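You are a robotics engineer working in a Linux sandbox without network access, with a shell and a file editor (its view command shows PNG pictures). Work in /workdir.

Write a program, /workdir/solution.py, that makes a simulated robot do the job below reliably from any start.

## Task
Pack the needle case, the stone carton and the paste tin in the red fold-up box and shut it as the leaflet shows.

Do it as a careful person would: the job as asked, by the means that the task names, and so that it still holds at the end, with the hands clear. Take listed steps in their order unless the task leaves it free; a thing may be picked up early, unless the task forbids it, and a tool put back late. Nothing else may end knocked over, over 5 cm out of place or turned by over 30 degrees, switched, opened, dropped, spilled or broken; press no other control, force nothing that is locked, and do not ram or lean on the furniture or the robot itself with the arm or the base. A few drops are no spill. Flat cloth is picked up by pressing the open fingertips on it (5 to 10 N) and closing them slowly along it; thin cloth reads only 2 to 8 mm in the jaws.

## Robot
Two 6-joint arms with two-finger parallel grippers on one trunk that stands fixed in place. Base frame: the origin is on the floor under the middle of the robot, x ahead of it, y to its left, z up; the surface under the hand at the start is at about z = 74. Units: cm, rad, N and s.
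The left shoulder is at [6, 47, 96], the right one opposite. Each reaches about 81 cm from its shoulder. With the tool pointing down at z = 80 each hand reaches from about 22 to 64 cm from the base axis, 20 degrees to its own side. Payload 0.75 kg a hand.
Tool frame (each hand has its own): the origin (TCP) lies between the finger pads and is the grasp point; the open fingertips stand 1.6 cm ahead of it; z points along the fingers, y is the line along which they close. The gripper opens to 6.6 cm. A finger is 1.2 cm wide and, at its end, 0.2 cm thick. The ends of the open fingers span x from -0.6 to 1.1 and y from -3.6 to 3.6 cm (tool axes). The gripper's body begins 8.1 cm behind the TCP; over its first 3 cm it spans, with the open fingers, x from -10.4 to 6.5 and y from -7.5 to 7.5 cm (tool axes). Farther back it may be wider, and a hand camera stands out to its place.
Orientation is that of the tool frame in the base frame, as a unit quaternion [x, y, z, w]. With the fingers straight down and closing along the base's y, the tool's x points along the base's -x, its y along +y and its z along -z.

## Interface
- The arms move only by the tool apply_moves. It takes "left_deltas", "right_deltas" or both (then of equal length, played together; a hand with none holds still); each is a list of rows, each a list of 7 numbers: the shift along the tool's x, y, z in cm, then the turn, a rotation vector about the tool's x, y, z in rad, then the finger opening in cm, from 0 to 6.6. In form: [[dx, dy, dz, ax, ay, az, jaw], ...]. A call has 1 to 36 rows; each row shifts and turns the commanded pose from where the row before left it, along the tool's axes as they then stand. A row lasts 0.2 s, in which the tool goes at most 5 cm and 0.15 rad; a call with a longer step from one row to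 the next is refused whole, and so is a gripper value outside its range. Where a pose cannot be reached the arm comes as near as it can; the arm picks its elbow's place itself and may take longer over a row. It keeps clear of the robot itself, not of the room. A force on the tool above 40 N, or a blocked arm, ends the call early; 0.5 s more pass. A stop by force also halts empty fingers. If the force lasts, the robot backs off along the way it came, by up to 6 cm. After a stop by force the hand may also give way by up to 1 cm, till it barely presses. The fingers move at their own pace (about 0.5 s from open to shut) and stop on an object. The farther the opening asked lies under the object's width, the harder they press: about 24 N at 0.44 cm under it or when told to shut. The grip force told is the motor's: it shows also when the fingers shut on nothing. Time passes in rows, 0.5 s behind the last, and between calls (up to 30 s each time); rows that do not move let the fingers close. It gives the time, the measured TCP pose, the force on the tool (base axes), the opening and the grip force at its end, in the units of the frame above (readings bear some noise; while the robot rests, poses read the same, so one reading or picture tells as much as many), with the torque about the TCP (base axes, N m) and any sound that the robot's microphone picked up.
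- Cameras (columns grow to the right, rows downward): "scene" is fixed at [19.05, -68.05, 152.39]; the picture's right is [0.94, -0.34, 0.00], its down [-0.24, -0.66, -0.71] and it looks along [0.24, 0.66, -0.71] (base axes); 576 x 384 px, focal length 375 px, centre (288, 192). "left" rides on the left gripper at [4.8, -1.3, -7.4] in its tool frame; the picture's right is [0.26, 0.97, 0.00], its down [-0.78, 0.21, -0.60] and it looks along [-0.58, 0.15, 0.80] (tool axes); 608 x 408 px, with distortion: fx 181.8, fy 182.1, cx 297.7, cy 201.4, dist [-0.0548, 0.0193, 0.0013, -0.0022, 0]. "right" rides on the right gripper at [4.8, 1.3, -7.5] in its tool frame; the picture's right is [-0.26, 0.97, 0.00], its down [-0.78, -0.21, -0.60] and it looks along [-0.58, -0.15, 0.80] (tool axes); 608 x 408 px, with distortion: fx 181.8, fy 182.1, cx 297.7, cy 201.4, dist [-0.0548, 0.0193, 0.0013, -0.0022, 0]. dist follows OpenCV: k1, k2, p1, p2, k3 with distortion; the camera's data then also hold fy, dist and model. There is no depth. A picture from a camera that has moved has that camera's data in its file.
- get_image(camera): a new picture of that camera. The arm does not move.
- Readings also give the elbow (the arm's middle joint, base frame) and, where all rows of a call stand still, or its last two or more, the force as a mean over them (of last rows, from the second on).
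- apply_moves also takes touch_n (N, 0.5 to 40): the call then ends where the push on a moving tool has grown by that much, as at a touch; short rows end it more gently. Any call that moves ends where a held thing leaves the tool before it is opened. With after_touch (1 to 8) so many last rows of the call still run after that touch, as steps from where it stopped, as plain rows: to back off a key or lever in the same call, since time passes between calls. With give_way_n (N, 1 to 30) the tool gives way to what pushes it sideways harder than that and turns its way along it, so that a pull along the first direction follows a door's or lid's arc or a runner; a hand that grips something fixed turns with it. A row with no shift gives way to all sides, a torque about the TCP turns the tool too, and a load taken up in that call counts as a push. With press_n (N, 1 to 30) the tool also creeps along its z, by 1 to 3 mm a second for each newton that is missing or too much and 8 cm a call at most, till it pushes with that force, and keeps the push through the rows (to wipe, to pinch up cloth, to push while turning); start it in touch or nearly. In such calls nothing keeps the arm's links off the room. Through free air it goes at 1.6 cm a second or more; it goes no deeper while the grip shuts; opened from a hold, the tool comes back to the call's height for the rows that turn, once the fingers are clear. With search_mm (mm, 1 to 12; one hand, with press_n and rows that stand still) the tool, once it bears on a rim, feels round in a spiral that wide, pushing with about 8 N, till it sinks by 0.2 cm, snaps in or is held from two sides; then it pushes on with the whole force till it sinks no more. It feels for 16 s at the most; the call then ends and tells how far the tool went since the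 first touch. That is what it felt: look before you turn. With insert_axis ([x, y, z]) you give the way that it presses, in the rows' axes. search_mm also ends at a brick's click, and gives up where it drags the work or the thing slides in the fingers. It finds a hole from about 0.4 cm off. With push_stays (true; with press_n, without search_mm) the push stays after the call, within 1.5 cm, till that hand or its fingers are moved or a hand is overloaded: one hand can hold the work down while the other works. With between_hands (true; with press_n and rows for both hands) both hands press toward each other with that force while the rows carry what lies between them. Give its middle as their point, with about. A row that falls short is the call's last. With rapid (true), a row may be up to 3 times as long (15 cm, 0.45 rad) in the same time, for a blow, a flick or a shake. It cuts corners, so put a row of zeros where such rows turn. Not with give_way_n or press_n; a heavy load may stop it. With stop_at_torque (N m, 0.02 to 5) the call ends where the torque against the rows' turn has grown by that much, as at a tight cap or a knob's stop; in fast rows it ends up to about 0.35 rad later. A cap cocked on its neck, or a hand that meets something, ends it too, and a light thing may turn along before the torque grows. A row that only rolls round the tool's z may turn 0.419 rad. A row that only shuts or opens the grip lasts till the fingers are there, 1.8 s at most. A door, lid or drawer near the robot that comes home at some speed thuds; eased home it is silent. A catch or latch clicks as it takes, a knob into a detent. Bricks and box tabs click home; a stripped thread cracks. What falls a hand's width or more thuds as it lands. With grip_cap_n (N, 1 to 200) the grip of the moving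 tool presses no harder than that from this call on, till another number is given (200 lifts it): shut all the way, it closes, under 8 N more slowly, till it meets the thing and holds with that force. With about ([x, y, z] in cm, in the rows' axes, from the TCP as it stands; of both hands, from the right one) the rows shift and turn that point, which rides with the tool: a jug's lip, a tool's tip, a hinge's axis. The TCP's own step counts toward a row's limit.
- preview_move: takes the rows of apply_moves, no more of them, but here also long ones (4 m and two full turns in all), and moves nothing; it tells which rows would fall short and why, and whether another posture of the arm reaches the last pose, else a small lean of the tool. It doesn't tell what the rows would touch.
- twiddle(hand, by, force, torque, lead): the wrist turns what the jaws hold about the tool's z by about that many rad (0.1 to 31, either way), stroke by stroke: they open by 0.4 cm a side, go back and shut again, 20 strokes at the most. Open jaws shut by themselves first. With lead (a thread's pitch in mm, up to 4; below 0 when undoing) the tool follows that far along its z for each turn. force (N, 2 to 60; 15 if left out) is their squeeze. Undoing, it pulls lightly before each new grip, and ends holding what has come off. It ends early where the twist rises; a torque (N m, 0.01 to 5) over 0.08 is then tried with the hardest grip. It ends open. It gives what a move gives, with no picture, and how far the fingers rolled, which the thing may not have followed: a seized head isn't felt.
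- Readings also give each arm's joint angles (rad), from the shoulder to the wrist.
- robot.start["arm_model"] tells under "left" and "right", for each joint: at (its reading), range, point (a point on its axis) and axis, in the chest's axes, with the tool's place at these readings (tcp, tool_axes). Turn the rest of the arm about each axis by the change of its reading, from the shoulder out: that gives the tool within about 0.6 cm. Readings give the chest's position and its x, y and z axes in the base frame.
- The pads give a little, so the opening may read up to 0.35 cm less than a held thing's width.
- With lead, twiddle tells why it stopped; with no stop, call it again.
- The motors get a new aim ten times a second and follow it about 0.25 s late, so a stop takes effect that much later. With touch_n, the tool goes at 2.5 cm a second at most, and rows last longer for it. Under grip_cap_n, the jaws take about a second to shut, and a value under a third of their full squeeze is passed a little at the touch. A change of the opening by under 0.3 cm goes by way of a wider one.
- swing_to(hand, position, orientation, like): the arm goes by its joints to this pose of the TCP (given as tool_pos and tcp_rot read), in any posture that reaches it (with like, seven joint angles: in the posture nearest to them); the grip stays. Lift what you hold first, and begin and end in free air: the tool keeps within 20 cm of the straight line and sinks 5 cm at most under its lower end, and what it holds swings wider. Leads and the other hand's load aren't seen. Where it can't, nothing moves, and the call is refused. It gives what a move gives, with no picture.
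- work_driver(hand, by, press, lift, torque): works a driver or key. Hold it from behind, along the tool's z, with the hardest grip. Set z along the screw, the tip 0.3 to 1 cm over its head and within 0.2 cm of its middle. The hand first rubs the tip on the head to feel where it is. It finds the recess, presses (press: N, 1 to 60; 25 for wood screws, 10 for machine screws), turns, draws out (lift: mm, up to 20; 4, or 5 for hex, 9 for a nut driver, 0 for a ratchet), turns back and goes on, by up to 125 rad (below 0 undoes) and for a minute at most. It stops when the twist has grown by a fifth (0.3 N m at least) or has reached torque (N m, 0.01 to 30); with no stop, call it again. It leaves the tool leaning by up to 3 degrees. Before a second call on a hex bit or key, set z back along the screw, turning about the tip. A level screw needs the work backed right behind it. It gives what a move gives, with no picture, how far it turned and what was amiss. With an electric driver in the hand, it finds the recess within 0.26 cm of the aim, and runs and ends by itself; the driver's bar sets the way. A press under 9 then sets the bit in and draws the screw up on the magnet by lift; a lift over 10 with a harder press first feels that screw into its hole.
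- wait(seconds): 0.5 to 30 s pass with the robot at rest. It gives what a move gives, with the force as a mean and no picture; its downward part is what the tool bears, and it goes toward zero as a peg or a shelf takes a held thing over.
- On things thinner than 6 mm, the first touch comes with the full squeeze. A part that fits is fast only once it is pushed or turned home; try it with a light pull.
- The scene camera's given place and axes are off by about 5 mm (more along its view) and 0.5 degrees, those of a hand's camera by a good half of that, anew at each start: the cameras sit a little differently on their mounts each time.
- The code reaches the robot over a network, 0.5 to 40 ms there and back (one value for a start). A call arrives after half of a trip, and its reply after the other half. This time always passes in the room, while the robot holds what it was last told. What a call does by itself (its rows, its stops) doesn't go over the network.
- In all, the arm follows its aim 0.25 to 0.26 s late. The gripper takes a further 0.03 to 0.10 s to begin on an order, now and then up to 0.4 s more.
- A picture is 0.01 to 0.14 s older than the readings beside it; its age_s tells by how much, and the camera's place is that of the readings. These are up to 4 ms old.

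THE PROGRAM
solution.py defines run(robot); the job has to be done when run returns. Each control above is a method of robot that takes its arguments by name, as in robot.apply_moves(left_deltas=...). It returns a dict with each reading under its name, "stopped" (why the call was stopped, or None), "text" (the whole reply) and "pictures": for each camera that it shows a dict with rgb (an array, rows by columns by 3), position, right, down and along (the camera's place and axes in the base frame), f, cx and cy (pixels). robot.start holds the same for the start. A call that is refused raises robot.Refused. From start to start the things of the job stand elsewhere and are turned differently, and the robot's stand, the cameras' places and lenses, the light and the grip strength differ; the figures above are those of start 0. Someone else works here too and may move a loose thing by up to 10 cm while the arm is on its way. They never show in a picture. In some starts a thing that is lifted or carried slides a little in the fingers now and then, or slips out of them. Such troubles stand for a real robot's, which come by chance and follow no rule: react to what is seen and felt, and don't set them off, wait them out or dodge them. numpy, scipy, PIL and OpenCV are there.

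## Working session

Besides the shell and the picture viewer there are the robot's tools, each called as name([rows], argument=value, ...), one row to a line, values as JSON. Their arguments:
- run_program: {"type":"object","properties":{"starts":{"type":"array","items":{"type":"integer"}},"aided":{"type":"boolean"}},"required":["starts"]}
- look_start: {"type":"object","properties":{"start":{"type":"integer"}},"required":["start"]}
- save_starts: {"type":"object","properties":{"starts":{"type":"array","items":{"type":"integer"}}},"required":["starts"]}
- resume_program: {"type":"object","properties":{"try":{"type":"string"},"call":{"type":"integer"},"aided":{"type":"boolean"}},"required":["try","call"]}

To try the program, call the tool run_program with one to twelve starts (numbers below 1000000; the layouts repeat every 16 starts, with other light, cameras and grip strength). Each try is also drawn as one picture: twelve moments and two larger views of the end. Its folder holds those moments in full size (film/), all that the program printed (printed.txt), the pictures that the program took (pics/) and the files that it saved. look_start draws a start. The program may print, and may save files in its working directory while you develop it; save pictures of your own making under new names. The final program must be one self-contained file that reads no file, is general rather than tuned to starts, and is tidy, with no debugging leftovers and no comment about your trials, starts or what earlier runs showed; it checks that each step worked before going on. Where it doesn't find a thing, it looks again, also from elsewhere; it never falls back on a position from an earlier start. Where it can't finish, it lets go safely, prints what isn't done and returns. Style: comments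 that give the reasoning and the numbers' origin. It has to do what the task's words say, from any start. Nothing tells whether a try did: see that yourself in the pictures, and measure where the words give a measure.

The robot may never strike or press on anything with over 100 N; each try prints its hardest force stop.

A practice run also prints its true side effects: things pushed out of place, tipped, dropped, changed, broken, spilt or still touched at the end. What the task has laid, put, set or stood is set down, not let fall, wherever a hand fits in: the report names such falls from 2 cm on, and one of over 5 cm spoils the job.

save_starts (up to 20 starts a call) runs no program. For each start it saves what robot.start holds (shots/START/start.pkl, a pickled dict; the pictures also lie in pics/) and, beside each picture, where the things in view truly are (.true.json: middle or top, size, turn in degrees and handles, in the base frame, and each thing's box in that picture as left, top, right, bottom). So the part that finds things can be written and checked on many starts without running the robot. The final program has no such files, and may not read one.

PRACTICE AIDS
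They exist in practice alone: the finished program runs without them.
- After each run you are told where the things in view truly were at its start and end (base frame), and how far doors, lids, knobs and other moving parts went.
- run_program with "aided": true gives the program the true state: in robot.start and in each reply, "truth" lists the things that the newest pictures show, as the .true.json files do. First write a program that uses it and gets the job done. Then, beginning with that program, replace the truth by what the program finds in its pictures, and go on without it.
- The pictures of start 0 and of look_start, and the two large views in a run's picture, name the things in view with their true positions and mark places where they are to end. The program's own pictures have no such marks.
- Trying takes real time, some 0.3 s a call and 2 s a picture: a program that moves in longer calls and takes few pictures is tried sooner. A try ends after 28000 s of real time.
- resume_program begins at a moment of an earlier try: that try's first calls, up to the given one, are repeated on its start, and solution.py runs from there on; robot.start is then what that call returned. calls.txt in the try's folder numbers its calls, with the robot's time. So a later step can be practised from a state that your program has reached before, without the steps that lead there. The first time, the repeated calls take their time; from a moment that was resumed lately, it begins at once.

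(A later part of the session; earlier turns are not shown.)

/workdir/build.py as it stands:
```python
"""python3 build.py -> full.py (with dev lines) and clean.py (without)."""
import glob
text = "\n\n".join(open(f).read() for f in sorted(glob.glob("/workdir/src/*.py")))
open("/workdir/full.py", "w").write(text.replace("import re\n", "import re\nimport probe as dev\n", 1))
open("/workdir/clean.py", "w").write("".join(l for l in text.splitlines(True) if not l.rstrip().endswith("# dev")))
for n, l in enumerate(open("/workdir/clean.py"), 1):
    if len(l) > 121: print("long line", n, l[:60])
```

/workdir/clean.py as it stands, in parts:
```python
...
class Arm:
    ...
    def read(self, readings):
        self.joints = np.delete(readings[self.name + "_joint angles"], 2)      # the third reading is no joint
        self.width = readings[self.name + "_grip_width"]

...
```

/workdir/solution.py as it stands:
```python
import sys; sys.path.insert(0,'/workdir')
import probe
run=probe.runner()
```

```bash
cd /workdir && python3 sl.py 080; for s in 2 5 14 13; do grep -A30 "STAGE 5" runs/080_start$s/log.txt | grep -E "squeeze|home|jaw|click|LOOK" | cut -c1-150; echo; done
```

```text
== 080_start13
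0 calibration [ 34.6 -4.69 340.26] [[-0.28 -0.33 0.4 2.22 -2.55 -4.75 0. 0.12 0.08 0. -0.05 -0.21]
0 foot 57.0
11 LOOK #373 t=897 votes 457/11 flap 70(85)
11 END #376 t=905 real 679
tops 13.7 14.3 | 15.2 15.0 | 14.2 10.1 lows 0.06 0.2 3.98 err x 0.2..0.6 y -0.5..-0.2
== 080_start14
0 calibration [ 37.48 2.81 182.32] [[ 0.24 0.12 -0.12 -0.32 -0.25 1.04 -0.08 0.17 0.43 -0.23 0.19 0.05]
0 foot 53.0
11 LOOK #370 t=888 votes 415/5 flap 70(85)
11 END #373 t=895 real 668
tops 13.7 14.3 | 15.3 14.9 | 14.5 10.0 lows -0.06 0.03 3.9 err x -0.2..0.2 y -0.1..0.1
== 080_start2
0 calibration [ 39.15 13.18 170.87] [[-0.96 -0.27 0.4 1.92 2.07 -4.49 -0.2 0.15 -0.29 -0.03 0.5 0.01]
0 foot 54.0
11 LOOK #380 t=898 votes 401/8 flap 70(85)
11 END #383 t=906 real 689
tops 13.7 14.3 | 15.0 15.2 | 14.4 9.6 lows -0.01 0.21 3.87 err x -0.9..-0.4 y -0.1..0.3
== 080_start5
0 calibration [ 39.61 -0.02 165.58] [[ 0.16 -0.09 0.17 0.01 -0.49 -2.37 -0.09 -0.07 0.46 -0.14 0.1 0.27]
0 foot 54.0
1 Trying again: the paste tin is not in the jaws
1 NOT DONE set_aside (<full.Item <- LOOK #71 t=116 votes 538/9 at [ 39.6 -0. 165.6] err -0.1 -0.0 1 |
7 Trying again: the needle case is not in the jaws
7 NOT DONE put (<full.Item objec <- LOOK #335 t=724 votes 421/6 at [ 38.4 2.4 179.6] err 0.0 -0.2 -0 | back 9(8) inner 94(88) top 84(92)
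11 LOOK #437 t=986 votes 421/2 flap 70(85)
11 END #440 t=993 real 765
tops 15.9 16.4 | 15.2 15.3 | 14.3 9.9 lows -0.05 0.1 3.92 err x -0.2..0.3 y -0.2..0.2
  LOOK #233 t=534 votes 218/10 at [ 38.3   3.  180.6] err -0.5 0.1 1 | 
  LOOK #242 t=553 votes 103/2 at [ 38.    2.9 180.3] err -0.6 -0.0 0 | s+ 87(88) s- 88(88)
    . squeeze [0.13 0.56 0.64] w 1.57 F [10.  9. 16.] tilt 0
    . squeeze [-0.11  0.22  0.94] w 1.09 F [-1.  1.  0.] tilt 0
    . home [0.06 0.47 0.24] w 1.18 F [-11.  -6.   9.] tilt 0
    . jaw 0 [0.02 0.39 0.29] w 0.83 F [-8. -4.  9.] tilt 0
   [256 t=585] ['heard: click, click']
    . jaw 1.3 [0.51 0.33 0.29] w 1.38 F [-1.  1.  6.] tilt 0
  LOOK #269 t=614 votes 306/3 at [ 38.3   2.7 178.8] err -0.7 0.1 1 | inner 94(91) top 86(88) fe+ 90(90) front 89(89) fe- 90(78?)
  LOOK #279 t=640 votes 456/7 at [ 38.6   2.6 177.9] err -0.6 0.1 -0 | back 9(-0?) fe- 90(78?)

  LOOK #257 t=566 votes 170/22 at [ 38.8   3.3 180.2] err 0.0 -0.0 0 | 
  LOOK #263 t=576 votes 176/15 at [ 38.2   3.  180.1] err -0.0 -0.0 0 | 
  LOOK #270 t=590 votes 101/2 at [ 38.1   2.9 180.3] err 0.0 -0.1 0 | s- 88(87)
    . squeeze [-0.41 -0.02  2.32] w 1.45 F [12. 11. -3.] tilt 0
    . home [0.02 0.42 1.86] w 1.33 F [-13.  -6.  -6.] tilt 0
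    . jaw 0 [ 0.57 -0.12  1.79] w 0.87 F [ 4. -1.  7.] tilt 0
    . jaw 1.3 [ 0.76 -0.12  1.79] w 1.25 F [1. 0. 0.] tilt 0
    . jaw 0 [ 0.58 -0.15  1.79] w 0.84 F [ 1.  0. -0.] tilt 0
    . jaw 1.5 [ 0.89 -0.14  1.79] w 1.45 F [0. 0. 0.] tilt 0
    . jaw 0 [ 0.74 -0.33  1.84] w 0.87 F [ 2.  1. -0.] tilt 0
   [290 t=633] ['heard: click, click']
    . jaw 1.3 [ 0.87 -0.26  1.84] w 1.25 F [1. 0. 0.] tilt 0
  LOOK #303 t=663 votes 321/2 at [ 39.1   3.9 176.7] err -0.0 -0.1 1 | inner 94(87) top 86(92) front 89(89) fe+ 90(90) s+ 90(90) fe- 90(90)
  LOOK #310 t=675 votes 152/5 at [ 38.3   2.4 180.3] err 0.0 -0.1 0 | inner 94(87) top 86(92)
  LOOK #320 t=701 votes 465/8 at [ 38.5   2.5 179.6] err 0.1 -0.1 -0 | back 9(-0?) inner 94(88) top 85(92)
Trying again: the needle case is not in the jaws
  LOOK #335 t=724 votes 421/6 at [ 38.4   2.4 179.6] err 0.0 -0.2 -0 | back 9(8) inner 94(88) top 84(92)

  LOOK #227 t=524 votes 184/16 at [ 38.6   3.1 180.7] err 0.0 0.0 -0 | 
  LOOK #236 t=545 votes 105/3 at [ 38.2   2.9 180.5] err -0.0 -0.1 -0 | s+ 87(88) s- 87(86)
    . squeeze [0.12 0.45 1.24] w 1.66 F [14. 14. 20.] tilt 0
    . squeeze [-0.08  0.09  1.  ] w 1.07 F [-7. -5. -7.] tilt 0
    . home [0.03 0.02 0.97] w 1.15 F [-8. -6.  1.] tilt 0
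    . jaw 0 [0.31 0.08 0.51] w 0.85 F [2. 1. 7.] tilt 0
   [252 t=578] ['heard: click, click']
    . jaw 1.3 [0.52 0.05 0.51] w 1.33 F [-0. -1.  0.] tilt 0
  LOOK #265 t=608 votes 322/1 at [ 38.4   3.4 179.2] err 0.0 0.0 0 | inner 94(89) top 86(90) front 89(89) fe- 90(90) fe+ 90(90) s- 91(89)
  LOOK #275 t=634 votes 454/8 at [ 38.5   3.7 178.8] err 0.1 -0.0 -0 | back 11(-0?) inner 94(90) top 85(90)

  LOOK #207 t=482 votes 193/7 at [ 38.4  -3.2 359.5] err 0.4 -0.3 -0 | 
  LOOK #216 t=504 votes 152/0 at [ 38.2  -3.3 359.5] err 0.5 -0.3 -0 | front 21(21) s- 87(87) s+ 88(88)
    . squeeze [-0.57 -0.21  2.28] w 1.22 F [ 11. -11.  -3.] tilt 0
    . home [-0.33 -0.35  1.82] w 1.22 F [-13.   5.  -7.] tilt 0
    . jaw 0 [ 0.62 -0.55  1.35] w 0.89 F [-2.  1.  5.] tilt 0
    . jaw 1.3 [ 0.84 -0.49  1.45] w 1.33 F [-1.  1.  0.] tilt 0
    . jaw 0 [ 0.6  -0.5   1.45] w 0.85 F [ 0. -0.  0.] tilt 0
    . jaw 1.5 [ 0.82 -0.49  1.45] w 1.29 F [ 0. -0.  0.] tilt 0
    . jaw 0 [ 0.36 -0.33  1.27] w 0.85 F [ 5. -4.  3.] tilt 0
   [241 t=560] ['heard: click, click']
    . jaw 1.3 [ 0.58 -0.34  1.27] w 1.33 F [-1.  1. -0.] tilt 0
  LOOK #254 t=590 votes 321/1 at [ 38.8  -3.8 362.6] err 0.3 -0.3 -0 | front 89(89) fe- 90(75?) top 86(92) inner 94(87) fe+ 90(90)
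  LOOK #261 t=602 votes 170/2 at [ 38.6  -2.6 360.7] err 0.5 -0.2 -0 | fe- 90(75?) top 86(92) inner 94(87)
  LOOK #271 t=629 votes 432/8 at [ 38.5  -2.7 360.7] err 0.3 -0.3 -0 | back 9(-0?) fe- 90(75?) top 85(92) inner 94(88)
```

run_program(starts=[0,4,9,11], aided=true)

```text
start 0: the program ran to its end; ended at 885 s after 380 calls; force stops 0; side effects: none; picture: runs/081_start0/film.png
truly, at the start (base frame, cm): needle case middle [61.8, 35.8, 74.9], turned -69.0 degrees; red fold-up box inside top [47.6, -3.3, 74.3], turned -172.0 degrees; stone carton middle [32.8, -36.1, 75.0], turned 52.0 degrees; paste tin middle [38.5, 33.5, 75.0], turned -27.0 degrees; red fold-up box middle [47.5, -3.1, 74.1], turned -172.0 degrees; red fold-up box right side middle [36.1, -4.7, 74.1], turned to 0.0 degrees (shut 90.0, open 0.0); red fold-up box right back ear middle [37.6, -15.6, 74.1], turned to 0.0 degrees (shut 90.0, open 0.0); red fold-up box back wall middle [49.1, -14.1, 74.1], turned to -0.0 degrees (shut 90.0, open 0.0); red fold-up box right lid wing middle [40.1, -26.3, 74.1], turned to 0.0 degrees (shut 90.0, open 0.0); red fold-up box right front ear middle [34.5, 6.4, 74.1], turned to -0.0 degrees (shut 90.0, open 0.0); red fold-up box inner wall middle [45.3, 13.2, 74.1], turned to 0.0 degrees (shut 90.0, open 0.0); red fold-up box wall top middle [45.6, 10.5, 74.1], turned to -0.0 degrees (shut 90.0, open 0.0); red fold-up box lid middle [50.5, -24.6, 74.1], turned to 0.0 degrees (shut 90.0, open 0.0); red fold-up box front wall middle [46.0, 7.8, 74.1], turned to -0.0 degrees (shut 90.0, open 0.0); red fold-up box left back ear middle [60.5, -12.5, 74.1], turned to 0.0 degrees (shut 90.0, open 0.0); red fold-up box left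 side middle [59.0, -1.5, 74.1], turned to 0.0 degrees (shut 90.0, open 0.0)
truly, at the end (base frame, cm): red fold-up box wall top middle [39.4, 12.7, 79.0], turned to 85.8 degrees (shut 90.0, open 0.0); red fold-up box front wall middle [39.4, 13.1, 76.6], turned to 89.4 degrees (shut 90.0, open 0.0); red fold-up box inner wall middle [39.4, 12.3, 76.6], turned to 93.3 degrees (shut 90.0, open 0.0); red fold-up box lid flap middle [39.4, 11.9, 76.4], turned to 85.4 degrees (shut 90.0, open 0.0); red fold-up box lid middle [39.1, 3.7, 78.7], turned to 94.3 degrees (shut 90.0, open 0.0); red fold-up box right side middle [30.0, 4.7, 76.6], turned to 89.6 degrees (shut 90.0, open 0.0); red fold-up box back wall middle [38.8, -4.4, 76.6], turned to 87.6 degrees (shut 90.0, open 0.0); red fold-up box left side middle [48.3, 4.0, 76.6], turned to 89.6 degrees (shut 90.0, open 0.0)
truly, parts that move: red fold-up box right side turns from 90 (shut) to 0 (open) degrees: 0 at the start, 0 to 159 on the way, 89.6 at the end; red fold-up box right back ear turns from 90 (shut) to 0 (open) degrees: 0 at the start, -72.5 to 157.4 on the way, 89.8 at the end; red fold-up box back wall turns from 90 (shut) to 0 (open) degrees: -0 at the start, -1.6 to 90.6 on the way, 87.6 at the end; red fold-up box right lid wing turns from 90 (shut) to 0 (open) degrees: 0 at the start, -0.2 to 150.5 on the way, 89.4 at the end; red fold-up box right front ear turns from 90 (shut) to 0 (open) degrees: -0 at the start, -72.6 to 134.8 on the way, 89.6 at the end; red fold-up box inner wall turns from 90 (shut) to 0 (open) degrees: 0 at the start, 0 to 123.9 on the way, 93.3 at the end; red fold-up box wall top turns from 90 (shut) to 0 (open) degrees: -0 at the start, -0 to 89 on the way, 85.8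 at the end; red fold-up box lid turns from 90 (shut) to 0 (open) degrees: 0 at the start, -2.8 to 94.5 on the way, 94.3 at the end
ok

start 4: the program ran to its end; ended at 885 s after 372 calls; force stops 0; side effects: none; picture: runs/081_start4/film.png
truly, at the start (base frame, cm): needle case middle [50.1, 46.8, 74.9], turned 2.0 degrees; red fold-up box inside top [42.5, 5.2, 74.3], turned 146.0 degrees; stone carton middle [42.6, -25.7, 75.0], turned -170.0 degrees; paste tin middle [31.7, 26.8, 75.0], turned -32.0 degrees; red fold-up box middle [42.6, 5.4, 74.1], turned 146.0 degrees; red fold-up box back wall middle [36.4, -3.8, 74.1], turned to -0.0 degrees (shut 90.0, open 0.0); red fold-up box lid middle [30.5, -12.6, 74.1], turned to 0.0 degrees (shut 90.0, open 0.0); red fold-up box left lid wing middle [39.1, -18.7, 74.1], turned to 0.0 degrees (shut 90.0, open 0.0); red fold-up box left back ear middle [46.0, -10.2, 74.1], turned to 0.0 degrees (shut 90.0, open 0.0); red fold-up box right lid wing middle [21.6, -6.9, 74.1], turned to 0.0 degrees (shut 90.0, open 0.0); red fold-up box right back ear middle [26.9, 2.7, 74.1], turned to 0.0 degrees (shut 90.0, open 0.0); red fold-up box right front ear middle [39.3, 21.1, 74.1], turned to -0.0 degrees (shut 90.0, open 0.0); red fold-up box lid flap middle [24.8, -20.9, 74.1], turned to 0.0 degrees (shut 90.0, open 0.0); red fold-up box left side middle [52.2, -1.1, 74.1], turned to 0.0 degrees (shut 90.0, open 0.0); red fold-up box right side middle [33.0, 11.8, 74.1], turned to 0.0 degrees (shut 90.0, open 0.0); red fold-up box wall top middle [50.3, 16.8, 74.1], turned to -0.0 degrees (shut 90.0, open 0.0)
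truly, at the end (base frame, cm): red fold-up box wall top middle [39.2, 12.1, 79.0], turned to 85.5 degrees (shut 90.0, open 0.0); red fold-up box front wall middle [39.2, 12.4, 76.6], turned to 89.4 degrees (shut 90.0, open 0.0); red fold-up box inner wall middle [39.1, 11.7, 76.6], turned to 93.6 degrees (shut 90.0, open 0.0); red fold-up box lid flap middle [39.1, 11.2, 76.4], turned to 85.3 degrees (shut 90.0, open 0.0); red fold-up box back wall middle [38.2, -5.0, 76.6], turned to 87.5 degrees (shut 90.0, open 0.0); red fold-up box lid middle [38.6, 3.0, 78.7], turned to 94.4 degrees (shut 90.0, open 0.0); red fold-up box right side middle [29.5, 4.3, 76.6], turned to 89.6 degrees (shut 90.0, open 0.0); red fold-up box right lid wing middle [29.9, 3.8, 76.8], turned to 88.2 degrees (shut 90.0, open 0.0); red fold-up box left side middle [47.8, 3.2, 76.6], turned to 89.6 degrees (shut 90.0, open 0.0)
truly, parts that move: red fold-up box back wall turns from 90 (shut) to 0 (open) degrees: -0 at the start, -1.7 to 90.6 on the way, 87.5 at the end; red fold-up box lid turns from 90 (shut) to 0 (open) degrees: 0 at the start, -3 to 94.5 on the way, 94.4 at the end; red fold-up box left lid wing turns from 90 (shut) to 0 (open) degrees: 0 at the start, 0 to 149.4 on the way, 88.7 at the end; red fold-up box left back ear turns from 90 (shut) to 0 (open) degrees: 0 at the start, -30.1 to 155.4 on the way, 89.5 at the end; red fold-up box right lid wing turns from 90 (shut) to 0 (open) degrees: 0 at the start, 0 to 150.2 on the way, 88.2 at the end; red fold-up box right back ear turns from 90 (shut) to 0 (open) degrees: 0 at the start, -65.4 to 156.4 on the way, 89.5 at the end; red fold-up box right front ear turns from 90 (shut) to 0 (open) degrees: -0 at the start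, -65.5 to 124.8 on the way, 89.6 at the end; red fold-up box lid flap turns from 90 (shut) to 0 (open) degrees: 0 at the start, -13.1 to 117.2 on the way, 85.3 at the end
ok

start 9: the program ran to its end; ended at 851 s after 339 calls; force stops 0; side effects: none; picture: runs/081_start9/film.png
truly, at the start (base frame, cm): needle case middle [55.4, 38.8, 74.9], turned 116.0 degrees; red fold-up box inside top [44.0, 9.5, 74.3], turned -180.0 degrees; stone carton middle [51.8, -41.3, 75.0], turned 166.0 degrees; paste tin middle [37.2, 41.7, 75.0], turned -68.0 degrees; red fold-up box middle [44.0, 9.6, 74.1], turned -180.0 degrees; red fold-up box inner wall middle [44.0, 26.1, 74.1], turned to 0.0 degrees (shut 90.0, open 0.0); red fold-up box wall top middle [44.0, 23.5, 74.1], turned to -0.0 degrees (shut 90.0, open 0.0); red fold-up box right back ear middle [32.5, -1.4, 74.1], turned to 0.0 degrees (shut 90.0, open 0.0); red fold-up box right lid wing middle [33.5, -12.3, 74.1], turned to 0.0 degrees (shut 90.0, open 0.0); red fold-up box front wall middle [44.0, 20.7, 74.1], turned to -0.0 degrees (shut 90.0, open 0.0); red fold-up box right front ear middle [32.4, 20.9, 74.1], turned to -0.0 degrees (shut 90.0, open 0.0); red fold-up box left front ear middle [55.5, 20.9, 74.1], turned to -0.0 degrees (shut 90.0, open 0.0); red fold-up box right side middle [32.4, 9.6, 74.1], turned to 0.0 degrees (shut 90.0, open 0.0); red fold-up box lid middle [44.0, -12.0, 74.1], turned to 0.0 degrees (shut 90.0, open 0.0); red fold-up box back wall middle [44.0, -1.4, 74.1], turned to -0.0 degrees (shut 90.0, open 0.0); red fold-up box lid flap middle [44.1, -22.1, 74.1], turned to 0.0 degrees (shut 90.0, open 0.0)
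truly, at the end (base frame, cm): red fold-up box wall top middle [38.5, 12.8, 79.0], turned to 87.9 degrees (shut 90.0, open 0.0); red fold-up box front wall middle [38.6, 13.1, 76.6], turned to 89.4 degrees (shut 90.0, open 0.0); red fold-up box inner wall middle [38.5, 12.4, 76.6], turned to 91.3 degrees (shut 90.0, open 0.0); red fold-up box lid middle [38.2, 3.8, 78.6], turned to 94.3 degrees (shut 90.0, open 0.0); red fold-up box right side middle [29.0, 4.8, 76.6], turned to 89.6 degrees (shut 90.0, open 0.0); red fold-up box right lid wing middle [29.5, 4.4, 76.8], turned to 89.3 degrees (shut 90.0, open 0.0); red fold-up box back wall middle [37.9, -4.3, 76.6], turned to 87.9 degrees (shut 90.0, open 0.0); red fold-up box left side middle [47.4, 4.1, 76.6], turned to 89.6 degrees (shut 90.0, open 0.0)
truly, parts that move: red fold-up box inner wall turns from 90 (shut) to 0 (open) degrees: 0 at the start, 0 to 121.3 on the way, 91.3 at the end; red fold-up box wall top turns from 90 (shut) to 0 (open) degrees: -0 at the start, -0.1 to 91.9 on the way, 87.9 at the end; red fold-up box right back ear turns from 90 (shut) to 0 (open) degrees: 0 at the start, -63.4 to 155.4 on the way, 90.8 at the end; red fold-up box right lid wing turns from 90 (shut) to 0 (open) degrees: 0 at the start, 0 to 150.6 on the way, 89.3 at the end; red fold-up box front wall turns from 90 (shut) to 0 (open) degrees: -0 at the start, -8.2 to 90.5 on the way, 89.4 at the end; red fold-up box right front ear turns from 90 (shut) to 0 (open) degrees: -0 at the start, -63.5 to 133.7 on the way, 89.6 at the end; red fold-up box left front ear turns from 90 (shut) to 0 (open) degrees: -0 at the start, -30 to 131.9 on the way, 89.6 at the end; red fold-up box right side turns from 90 (shut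) to 0 (open) degrees: 0 at the start, -0.1 to 156.2 on the way, 89.6 at the end
ok

start 11: the program ran to its end; ended at 939 s after 388 calls; force stops 0; side effects: none; picture: runs/081_start11/film.png
truly, at the start (base frame, cm): needle case middle [55.8, 33.4, 74.9], turned 68.0 degrees; red fold-up box inside top [37.1, 11.5, 74.3], turned 142.0 degrees; stone carton middle [44.6, -34.3, 75.0], turned -47.0 degrees; paste tin middle [35.0, 42.8, 75.0], turned 132.0 degrees; red fold-up box middle [37.2, 11.6, 74.1], turned 142.0 degrees; red fold-up box left back ear middle [39.4, -4.2, 74.1], turned to 0.0 degrees (shut 90.0, open 0.0); red fold-up box back wall middle [30.3, 2.9, 74.1], turned to -0.0 degrees (shut 90.0, open 0.0); red fold-up box left lid wing middle [31.9, -12.2, 74.1], turned to 0.0 degrees (shut 90.0, open 0.0); red fold-up box lid middle [23.8, -5.4, 74.1], turned to -0.0 degrees (shut 90.0, open 0.0); red fold-up box right front ear middle [35.1, 27.6, 74.1], turned to -0.0 degrees (shut 90.0, open 0.0); red fold-up box left side middle [46.3, 4.4, 74.1], turned to 0.0 degrees (shut 90.0, open 0.0); red fold-up box right back ear middle [21.3, 10.1, 74.1], turned to 0.0 degrees (shut 90.0, open 0.0); red fold-up box inner wall middle [47.4, 24.6, 74.1], turned to -0.0 degrees (shut 90.0, open 0.0); red fold-up box wall top middle [45.7, 22.5, 74.1], turned to -0.0 degrees (shut 90.0, open 0.0); red fold-up box lid flap middle [17.5, -13.3, 74.1], turned to 0.0 degrees (shut 90.0, open 0.0); red fold-up box right lid wing middle [15.3, 0.9, 74.1], turned to 0.0 degrees (shut 90.0, open 0.0)
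truly, at the end (base frame, cm): red fold-up box middle [39.0, 3.8, 74.1], turned 178.0 degrees; red fold-up box wall top middle [39.3, 12.1, 79.0], turned to 86.2 degrees (shut 90.0, open 0.0); red fold-up box front wall middle [39.3, 12.4, 76.6], turned to 89.4 degrees (shut 90.0, open 0.0); red fold-up box inner wall middle [39.3, 11.7, 76.6], turned to 93.0 degrees (shut 90.0, open 0.0); red fold-up box lid flap middle [39.3, 11.3, 76.4], turned to 85.6 degrees (shut 90.0, open 0.0); red fold-up box back wall middle [38.6, -5.0, 76.6], turned to 87.8 degrees (shut 90.0, open 0.0); red fold-up box lid middle [39.0, 3.1, 78.7], turned to 94.1 degrees (shut 90.0, open 0.0); red fold-up box right side middle [29.8, 4.1, 76.6], turned to 89.6 degrees (shut 90.0, open 0.0); red fold-up box right lid wing middle [30.2, 3.7, 76.8], turned to 89.1 degrees (shut 90.0, open 0.0); red fold-up box left side middle [48.1, 3.4, 76.6], turned to 89.5 degrees (shut 90.0, open 0.0)
truly, parts that move: red fold-up box left back ear turns from 90 (shut) to 0 (open) degrees: 0 at the start, -41.2 to 157.3 on the way, 89.8 at the end; red fold-up box back wall turns from 90 (shut) to 0 (open) degrees: -0 at the start, -0 to 90.6 on the way, 87.8 at the end; red fold-up box left lid wing turns from 90 (shut) to 0 (open) degrees: 0 at the start, 0 to 149.7 on the way, 88.9 at the end; red fold-up box lid turns from 90 (shut) to 0 (open) degrees: -0 at the start, -2.9 to 94.1 on the way, 94.1 at the end; red fold-up box right front ear turns from 90 (shut) to 0 (open) degrees: -0 at the start, -73.2 to 132.6 on the way, 89.6 at the end; red fold-up box left side turns from 90 (shut) to 0 (open) degrees: 0 at the start, -0.1 to 150 on the way, 89.5 at the end; red fold-up box right back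 ear turns from 90 (shut) to 0 (open) degrees: 0 at the start, -73.1 to 157.8 on the way, 89.8 at the end; red fold-up box inner wall turns from 90 (shut) to 0 (open) degrees: -0 at the start, -0 to 124.6 on the way, 93 at the end
ok
```

```bash
cd /workdir && python3 sl.py 081; for s in 0 4 9 11; do grep -A30 "STAGE 5" runs/081_start$s/log.txt | grep -E "squeeze|home|jaw|click" | cut -c1-150; echo; done; sed -n '/STAGE 1 /,/STAGE 2/p;/STAGE 7/,/STAGE 8/p' runs/080_start5/log.txt | cut -c1-200
```

```text
== 081_start0
0 calibration [ 47.55 -2.4 188.24] [[ 0.99 0.26 -0.26 -4.12 0.92 -2.28 -0.09 0.38 -0.21 -0.12 0.21 -0.01]
0 foot 66.5
11 LOOK #377 t=877 votes 425/5 flap 70(85)
11 END #380 t=885 real 960
tops 16.2 16.2 | 15.3 14.9 | 14.3 10.1 lows -0.03 -0.02 3.99 err x -0.3..0.3 y 0.3..0.9
== 081_start11
0 calibration [ 37.41 11.88 142.21] [[ 0.33 -0.32 0.27 -1.48 -0.42 0.5 0.49 0.07 0.13 -0.01 -0.16 0.06]
0 foot 67.0
11 LOOK #385 t=931 votes 434/3 flap 70(86)
11 END #388 t=939 real 990
tops 14.8 15.0 | 14.8 14.7 | 14.4 10.0 lows 0.24 0.11 4.02 err x 0.2..0.6 y 0.0..0.4
== 081_start4
0 calibration [ 42.31 5.11 145.69] [[ 0.05 -0.28 0.14 1.2 0. -1.24 0.03 -0.28 -0.18 -0.53 -0.01 0.07]
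0 foot 62.5
0 ITEM #45 needle [ 50. 46.4 188.6] 0.90 err -0.1 -0.4 7 z 0.9 tilt 0
0 ITEM #49 needle [ 50. 46.6 186.5] 0.85 err -0.1 -0.2 4 z 0.9 tilt 0
0 ITEM #53 stone [ 41.9 -26.4 5.8] 0.54 ON SIDE err -0.7 -0.7 -4 z 1.0 tilt 0
11 LOOK #369 t=877 votes 415/5 flap 70(85)
11 END #372 t=885 real 948
tops 13.8 14.0 | 15.0 15.0 | 14.3 10.0 lows 0.21 0.09 3.89 err x -0.4..-0.1 y -0.5..-0.1
== 081_start9
0 calibration [ 44.07 10.12 180.74] [[-0.19 -0.1 0.03 -0.65 0.66 2.22 -0.05 -0.06 -0.64 -0.25 0.11 -0.15]
0 foot 67.5
11 LOOK #336 t=843 votes 417/4 flap 70(85)
11 END #339 t=851 real 897
tops 13.7 14.0 | 15.1 15.2 | 14.4 9.8 lows -0.04 0.13 4.17 err x 0.0..0.3 y 0.1..0.5
    . squeeze [0.11 0.93 1.15] w 1.94 F [12. 15. 22.] tilt 0
    . squeeze [-0.29  0.32  0.92] w 0.84 F [1. 1. 2.] tilt 0
    . home [0.03 0.38 0.45] w 1.22 F [-6. -2.  5.] tilt 0
   [256 t=563] ['heard: click, click']
    . jaw 0 [0.66 0.1  0.28] w 0.89 F [ 1.  1. 11.] tilt 0

    . squeeze [0.3  0.89 0.46] w 1.73 F [-3. -1. -0.] tilt 0
    . squeeze [0.4  0.72 0.43] w 1.09 F [-1. -1.  1.] tilt 0
    . home [0.24 0.55 0.41] w 1.36 F [ 4.  8. 21.] tilt 0
    . jaw 0 [0.16 0.21 0.36] w 0.89 F [ 6.  8. 15.] tilt 0
   [256 t=567] ['heard: click, click']
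    . jaw 1.3 [0.35 0.21 0.46] w 1.26 F [-1. -1.  0.] tilt 0

    . squeeze [0.19 0.6  2.26] w 2.41 F [ 7.  8. 22.] tilt 0
    . squeeze [0.18 0.52 1.53] w 1.65 F [-0.  1.  0.] tilt 0
    . squeeze [0.18 0.53 1.29] w 1.06 F [-2. -0. -0.] tilt 0
    . home [0.21 0.31 0.95] w 1.16 F [-3.  1.  5.] tilt 0
    . jaw 0 [0.55 0.03 0.57] w 0.82 F [-1. -1.  6.] tilt 0
   [221 t=531] ['heard: click, click']
    . jaw 1.3 [0.77 0.05 0.57] w 1.32 F [-1. -1.  0.] tilt 0

    . squeeze [-0.85 -0.36  2.65] w 1.4 F [11. 10. -3.] tilt 0
    . home [-0.01  0.55  1.88] w 1.2 F [-12.  -6.  -7.] tilt 0
    . jaw 0 [0.16 0.49 2.04] w 0.85 F [-1. -1.  5.] tilt 0
    . jaw 1.3 [0.33 0.57 2.05] w 1.11 F [-1. -1.  1.] tilt 0
    . jaw 0 [0.16 0.54 2.04] w 0.83 F [0. 1. 1.] tilt 0
    . jaw 1.5 [0.42 0.56 2.05] w 1.39 F [-1. -1.  0.] tilt 0
    . jaw 0 [0.44 0.5  2.02] w 1.2 F [-0. -1.  4.] tilt 0
    . jaw 1.3 [0.45 0.43 2.12] w 1.33 F [-0. -1.  1.] tilt 0
    . jaw 0 [0.29 0.37 2.12] w 0.85 F [-0. -1.  1.] tilt 0
   [261 t=607] ['heard: click, click']
    . jaw 1.5 [0.61 0.52 2.02] w 1.46 F [4. 4. 0.] tilt 0

STAGE 1 make room #45 t=81 real 62
  ITEM #47 needle [39.3 44.3 48.9] 0.07 err -0.0 -0.1 -0 z 0.9 tilt 0
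  ITEM #49 needle [39.3 44.3 49. ] 0.07 err 0.0 -0.1 -0 z 0.9 tilt 0
   held (array([ 40.08,  45.07, 180.58]), (12.5, 3.4, 1.9), np.float64(0.13578372432665903)) [40. 45.  0.] -0.017534924039239286
  ITEM #56 needle [ 39.9  45.2 179.2] 0.06 err 0.0 -0.0 0 z 0.9 tilt 0
  ITEM #58 paste  [29.  23.5 -5.1] 0.05 err 0.0 -0.0 0 z 1.0 tilt 0
  ITEM #60 paste  [29.1 23.5  4.5] 0.08 err 0.1 0.0 0 z 1.0 tilt 0
   [62 t=106] ['stopped in row 10 (left hand): the held thing left the tool; the commanded pose is now the measured one']
Trying again: the paste tin is not in the jaws
  LOOK #71 t=116 votes 538/9 at [ 39.6  -0.  165.6] err -0.1 -0.0 1 | 
NOT DONE set_aside (<full.Item object at 0x7f2a524465d0>,)
  ITEM #73 paste  [32.3 25.3 -5.4] 0.03 err 0.0 0.0 0 z 1.0 tilt 0
  ITEM #75 paste  [32.3 25.2  4.2] 0.07 err 0.0 -0.1 0 z 1.0 tilt 0
  ITEM #77 paste  [32.3 25.2  2.9] 0.09 err -0.0 -0.1 0 z 1.0 tilt 0
   held (array([48.01, 35.2 , -2.83]), (5.4, 5.4, 2.0), np.float64(0.09156096320028873)) [ 48.  35. 180.] -0.05708342817945322
  ITEM #84 paste  [48.1 35.3 -0.6] 0.06 err 0.1 -0.1 0 z 1.0 tilt 0
CHECKPOINT 2 call 84
STAGE 2 fold up the sides #84 t=134 real 95
STAGE 7 pack the things #320 t=701 real 486
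  ITEM #322 needle [40.  45.1 -1. ] 0.07 err 0.1 -0.1 0 z 0.9 tilt 0
  ITEM #324 needle [39.9 45.1 -0.5] 0.15 err -0.0 -0.1 0 z 0.9 tilt 0
   [326 t=713] ['stopped in row 17 (left hand): the held thing left the tool; the commanded pose is now the measured one']
Trying again: the needle case is not in the jaws
  LOOK #335 t=724 votes 421/6 at [ 38.4   2.4 179.6] err 0.0 -0.2 -0 | back 9(8) inner 94(88) top 84(92)
NOT DONE put (<full.Item object at 0x7f2a52411e80>,)
  ITEM #337 needle [ 40.7  31.5 -29.3] 0.28 err -0.2 -0.2 1 z 0.9 tilt 0
  ITEM #339 needle [ 40.9  31.6 150.4] 0.07 err 0.0 -0.1 0 z 0.9 tilt 0
  ITEM #341 needle [ 40.9  31.6 -29.4] 0.11 err 0.0 -0.1 1 z 0.9 tilt 0
   held (array([42.54,  2.19, 89.66]), (12.5, 3.4, 1.9), np.float64(0.17149789594039982)) [ 42.74   2.21 269.58] -0.25793253389747406
  ITEM #350 needle [42.5  2.4 89.2] 0.06 err 0.0 -0.1 0 z 1.2 tilt 0
  ITEM #352 stone  [ 56.7 -36.6 186.2] 0.11 err 0.2 0.0 0 z 1.0 tilt 0
  ITEM #354 stone  [ 56.7 -36.5 186.1] 0.16 err 0.2 0.1 0 z 1.0 tilt 0
   held (array([35.88, -0.96, -1.75]), (8.5, 3.0, 2.0), np.float64(0.17646597495889949)) [ 35.91  -0.84 359.58] -0.20797046561906996
  ITEM #365 stone  [ 35.8  -1.  181.6] 0.03 err -0.0 -0.2 -0 z 1.3 tilt 0
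  ITEM #367 paste  [48.1 35.3 -0.9] 0.05 err 0.1 -0.1 0 z 1.0 tilt 0
  ITEM #369 paste  [48.2 35.3  7.5] 0.08 err 0.2 -0.1 0 z 1.0 tilt 0
   held (array([35.86,  4.56, -0.09]), (5.4, 5.4, 2.0), np.float64(0.23196696646884488)) [ 36.06   4.85 269.58] -0.3264246204659571
  ITEM #378 paste  [35.9  5.1  1.7] 0.10 err -0.0 -0.3 0 z 1.3 tilt 0
CHECKPOINT 8 call 378
STAGE 8 raise the back wall #378 t=792 real 542
```

```bash
cd /workdir && python3 - <<'E'
import ast,re
src=open('clean.py').read()
t=ast.parse(src)
names=set()
for n in ast.walk(t):
    if isinstance(n,(ast.FunctionDef,ast.ClassDef)): names.add(n.name)
    if isinstance(n,ast.Assign):
        for x in ast.walk(n):
            if isinstance(x,ast.Name) and isinstance(x.ctx,ast.Store): names.add(x.id)
            if isinstance(x,ast.Attribute) and isinstance(x.ctx,ast.Store): names.add(x.attr)
for n in sorted(names):
    c=len(re.findall(r'\b'+n+r'\b',src))
    if c<2: print('unused',n)
print(len(src.splitlines()))
E
python3 -m pyflakes clean.py 2>&1 | head; grep -n -i -E "dev|trial|start [0-9]|run [0-9]|earlier" clean.py
```

```text
unused run
1977
python3.13: No module named pyflakes
1175:# Angles, forces and waiting times here were found by trial on this card. Waiting at the widest angle lets a crease
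1566:        # Slanting the hand keeps its inner finger off the lid; done earlier, it would straighten the wrist.
```

```bash
cd /workdir && python3 - <<'E'
p='src/7_folds.py'
s=open(p).read()
old="""# Angles, forces and waiting times here were found by trial on this card. Waiting at the widest angle lets a crease
# set, so that it springs back less."""
new="""# Angles, forces and waiting times here are empirical values for this card. Waiting at the widest angle lets a
# crease set, so that it springs back less."""
assert old in s
open(p,'w').write(s.replace(old,new))
E
python3 build.py && cp clean.py solution.py && python3 -c "import solution" && cp -r src old/src_082
```

```text
(no output)
```

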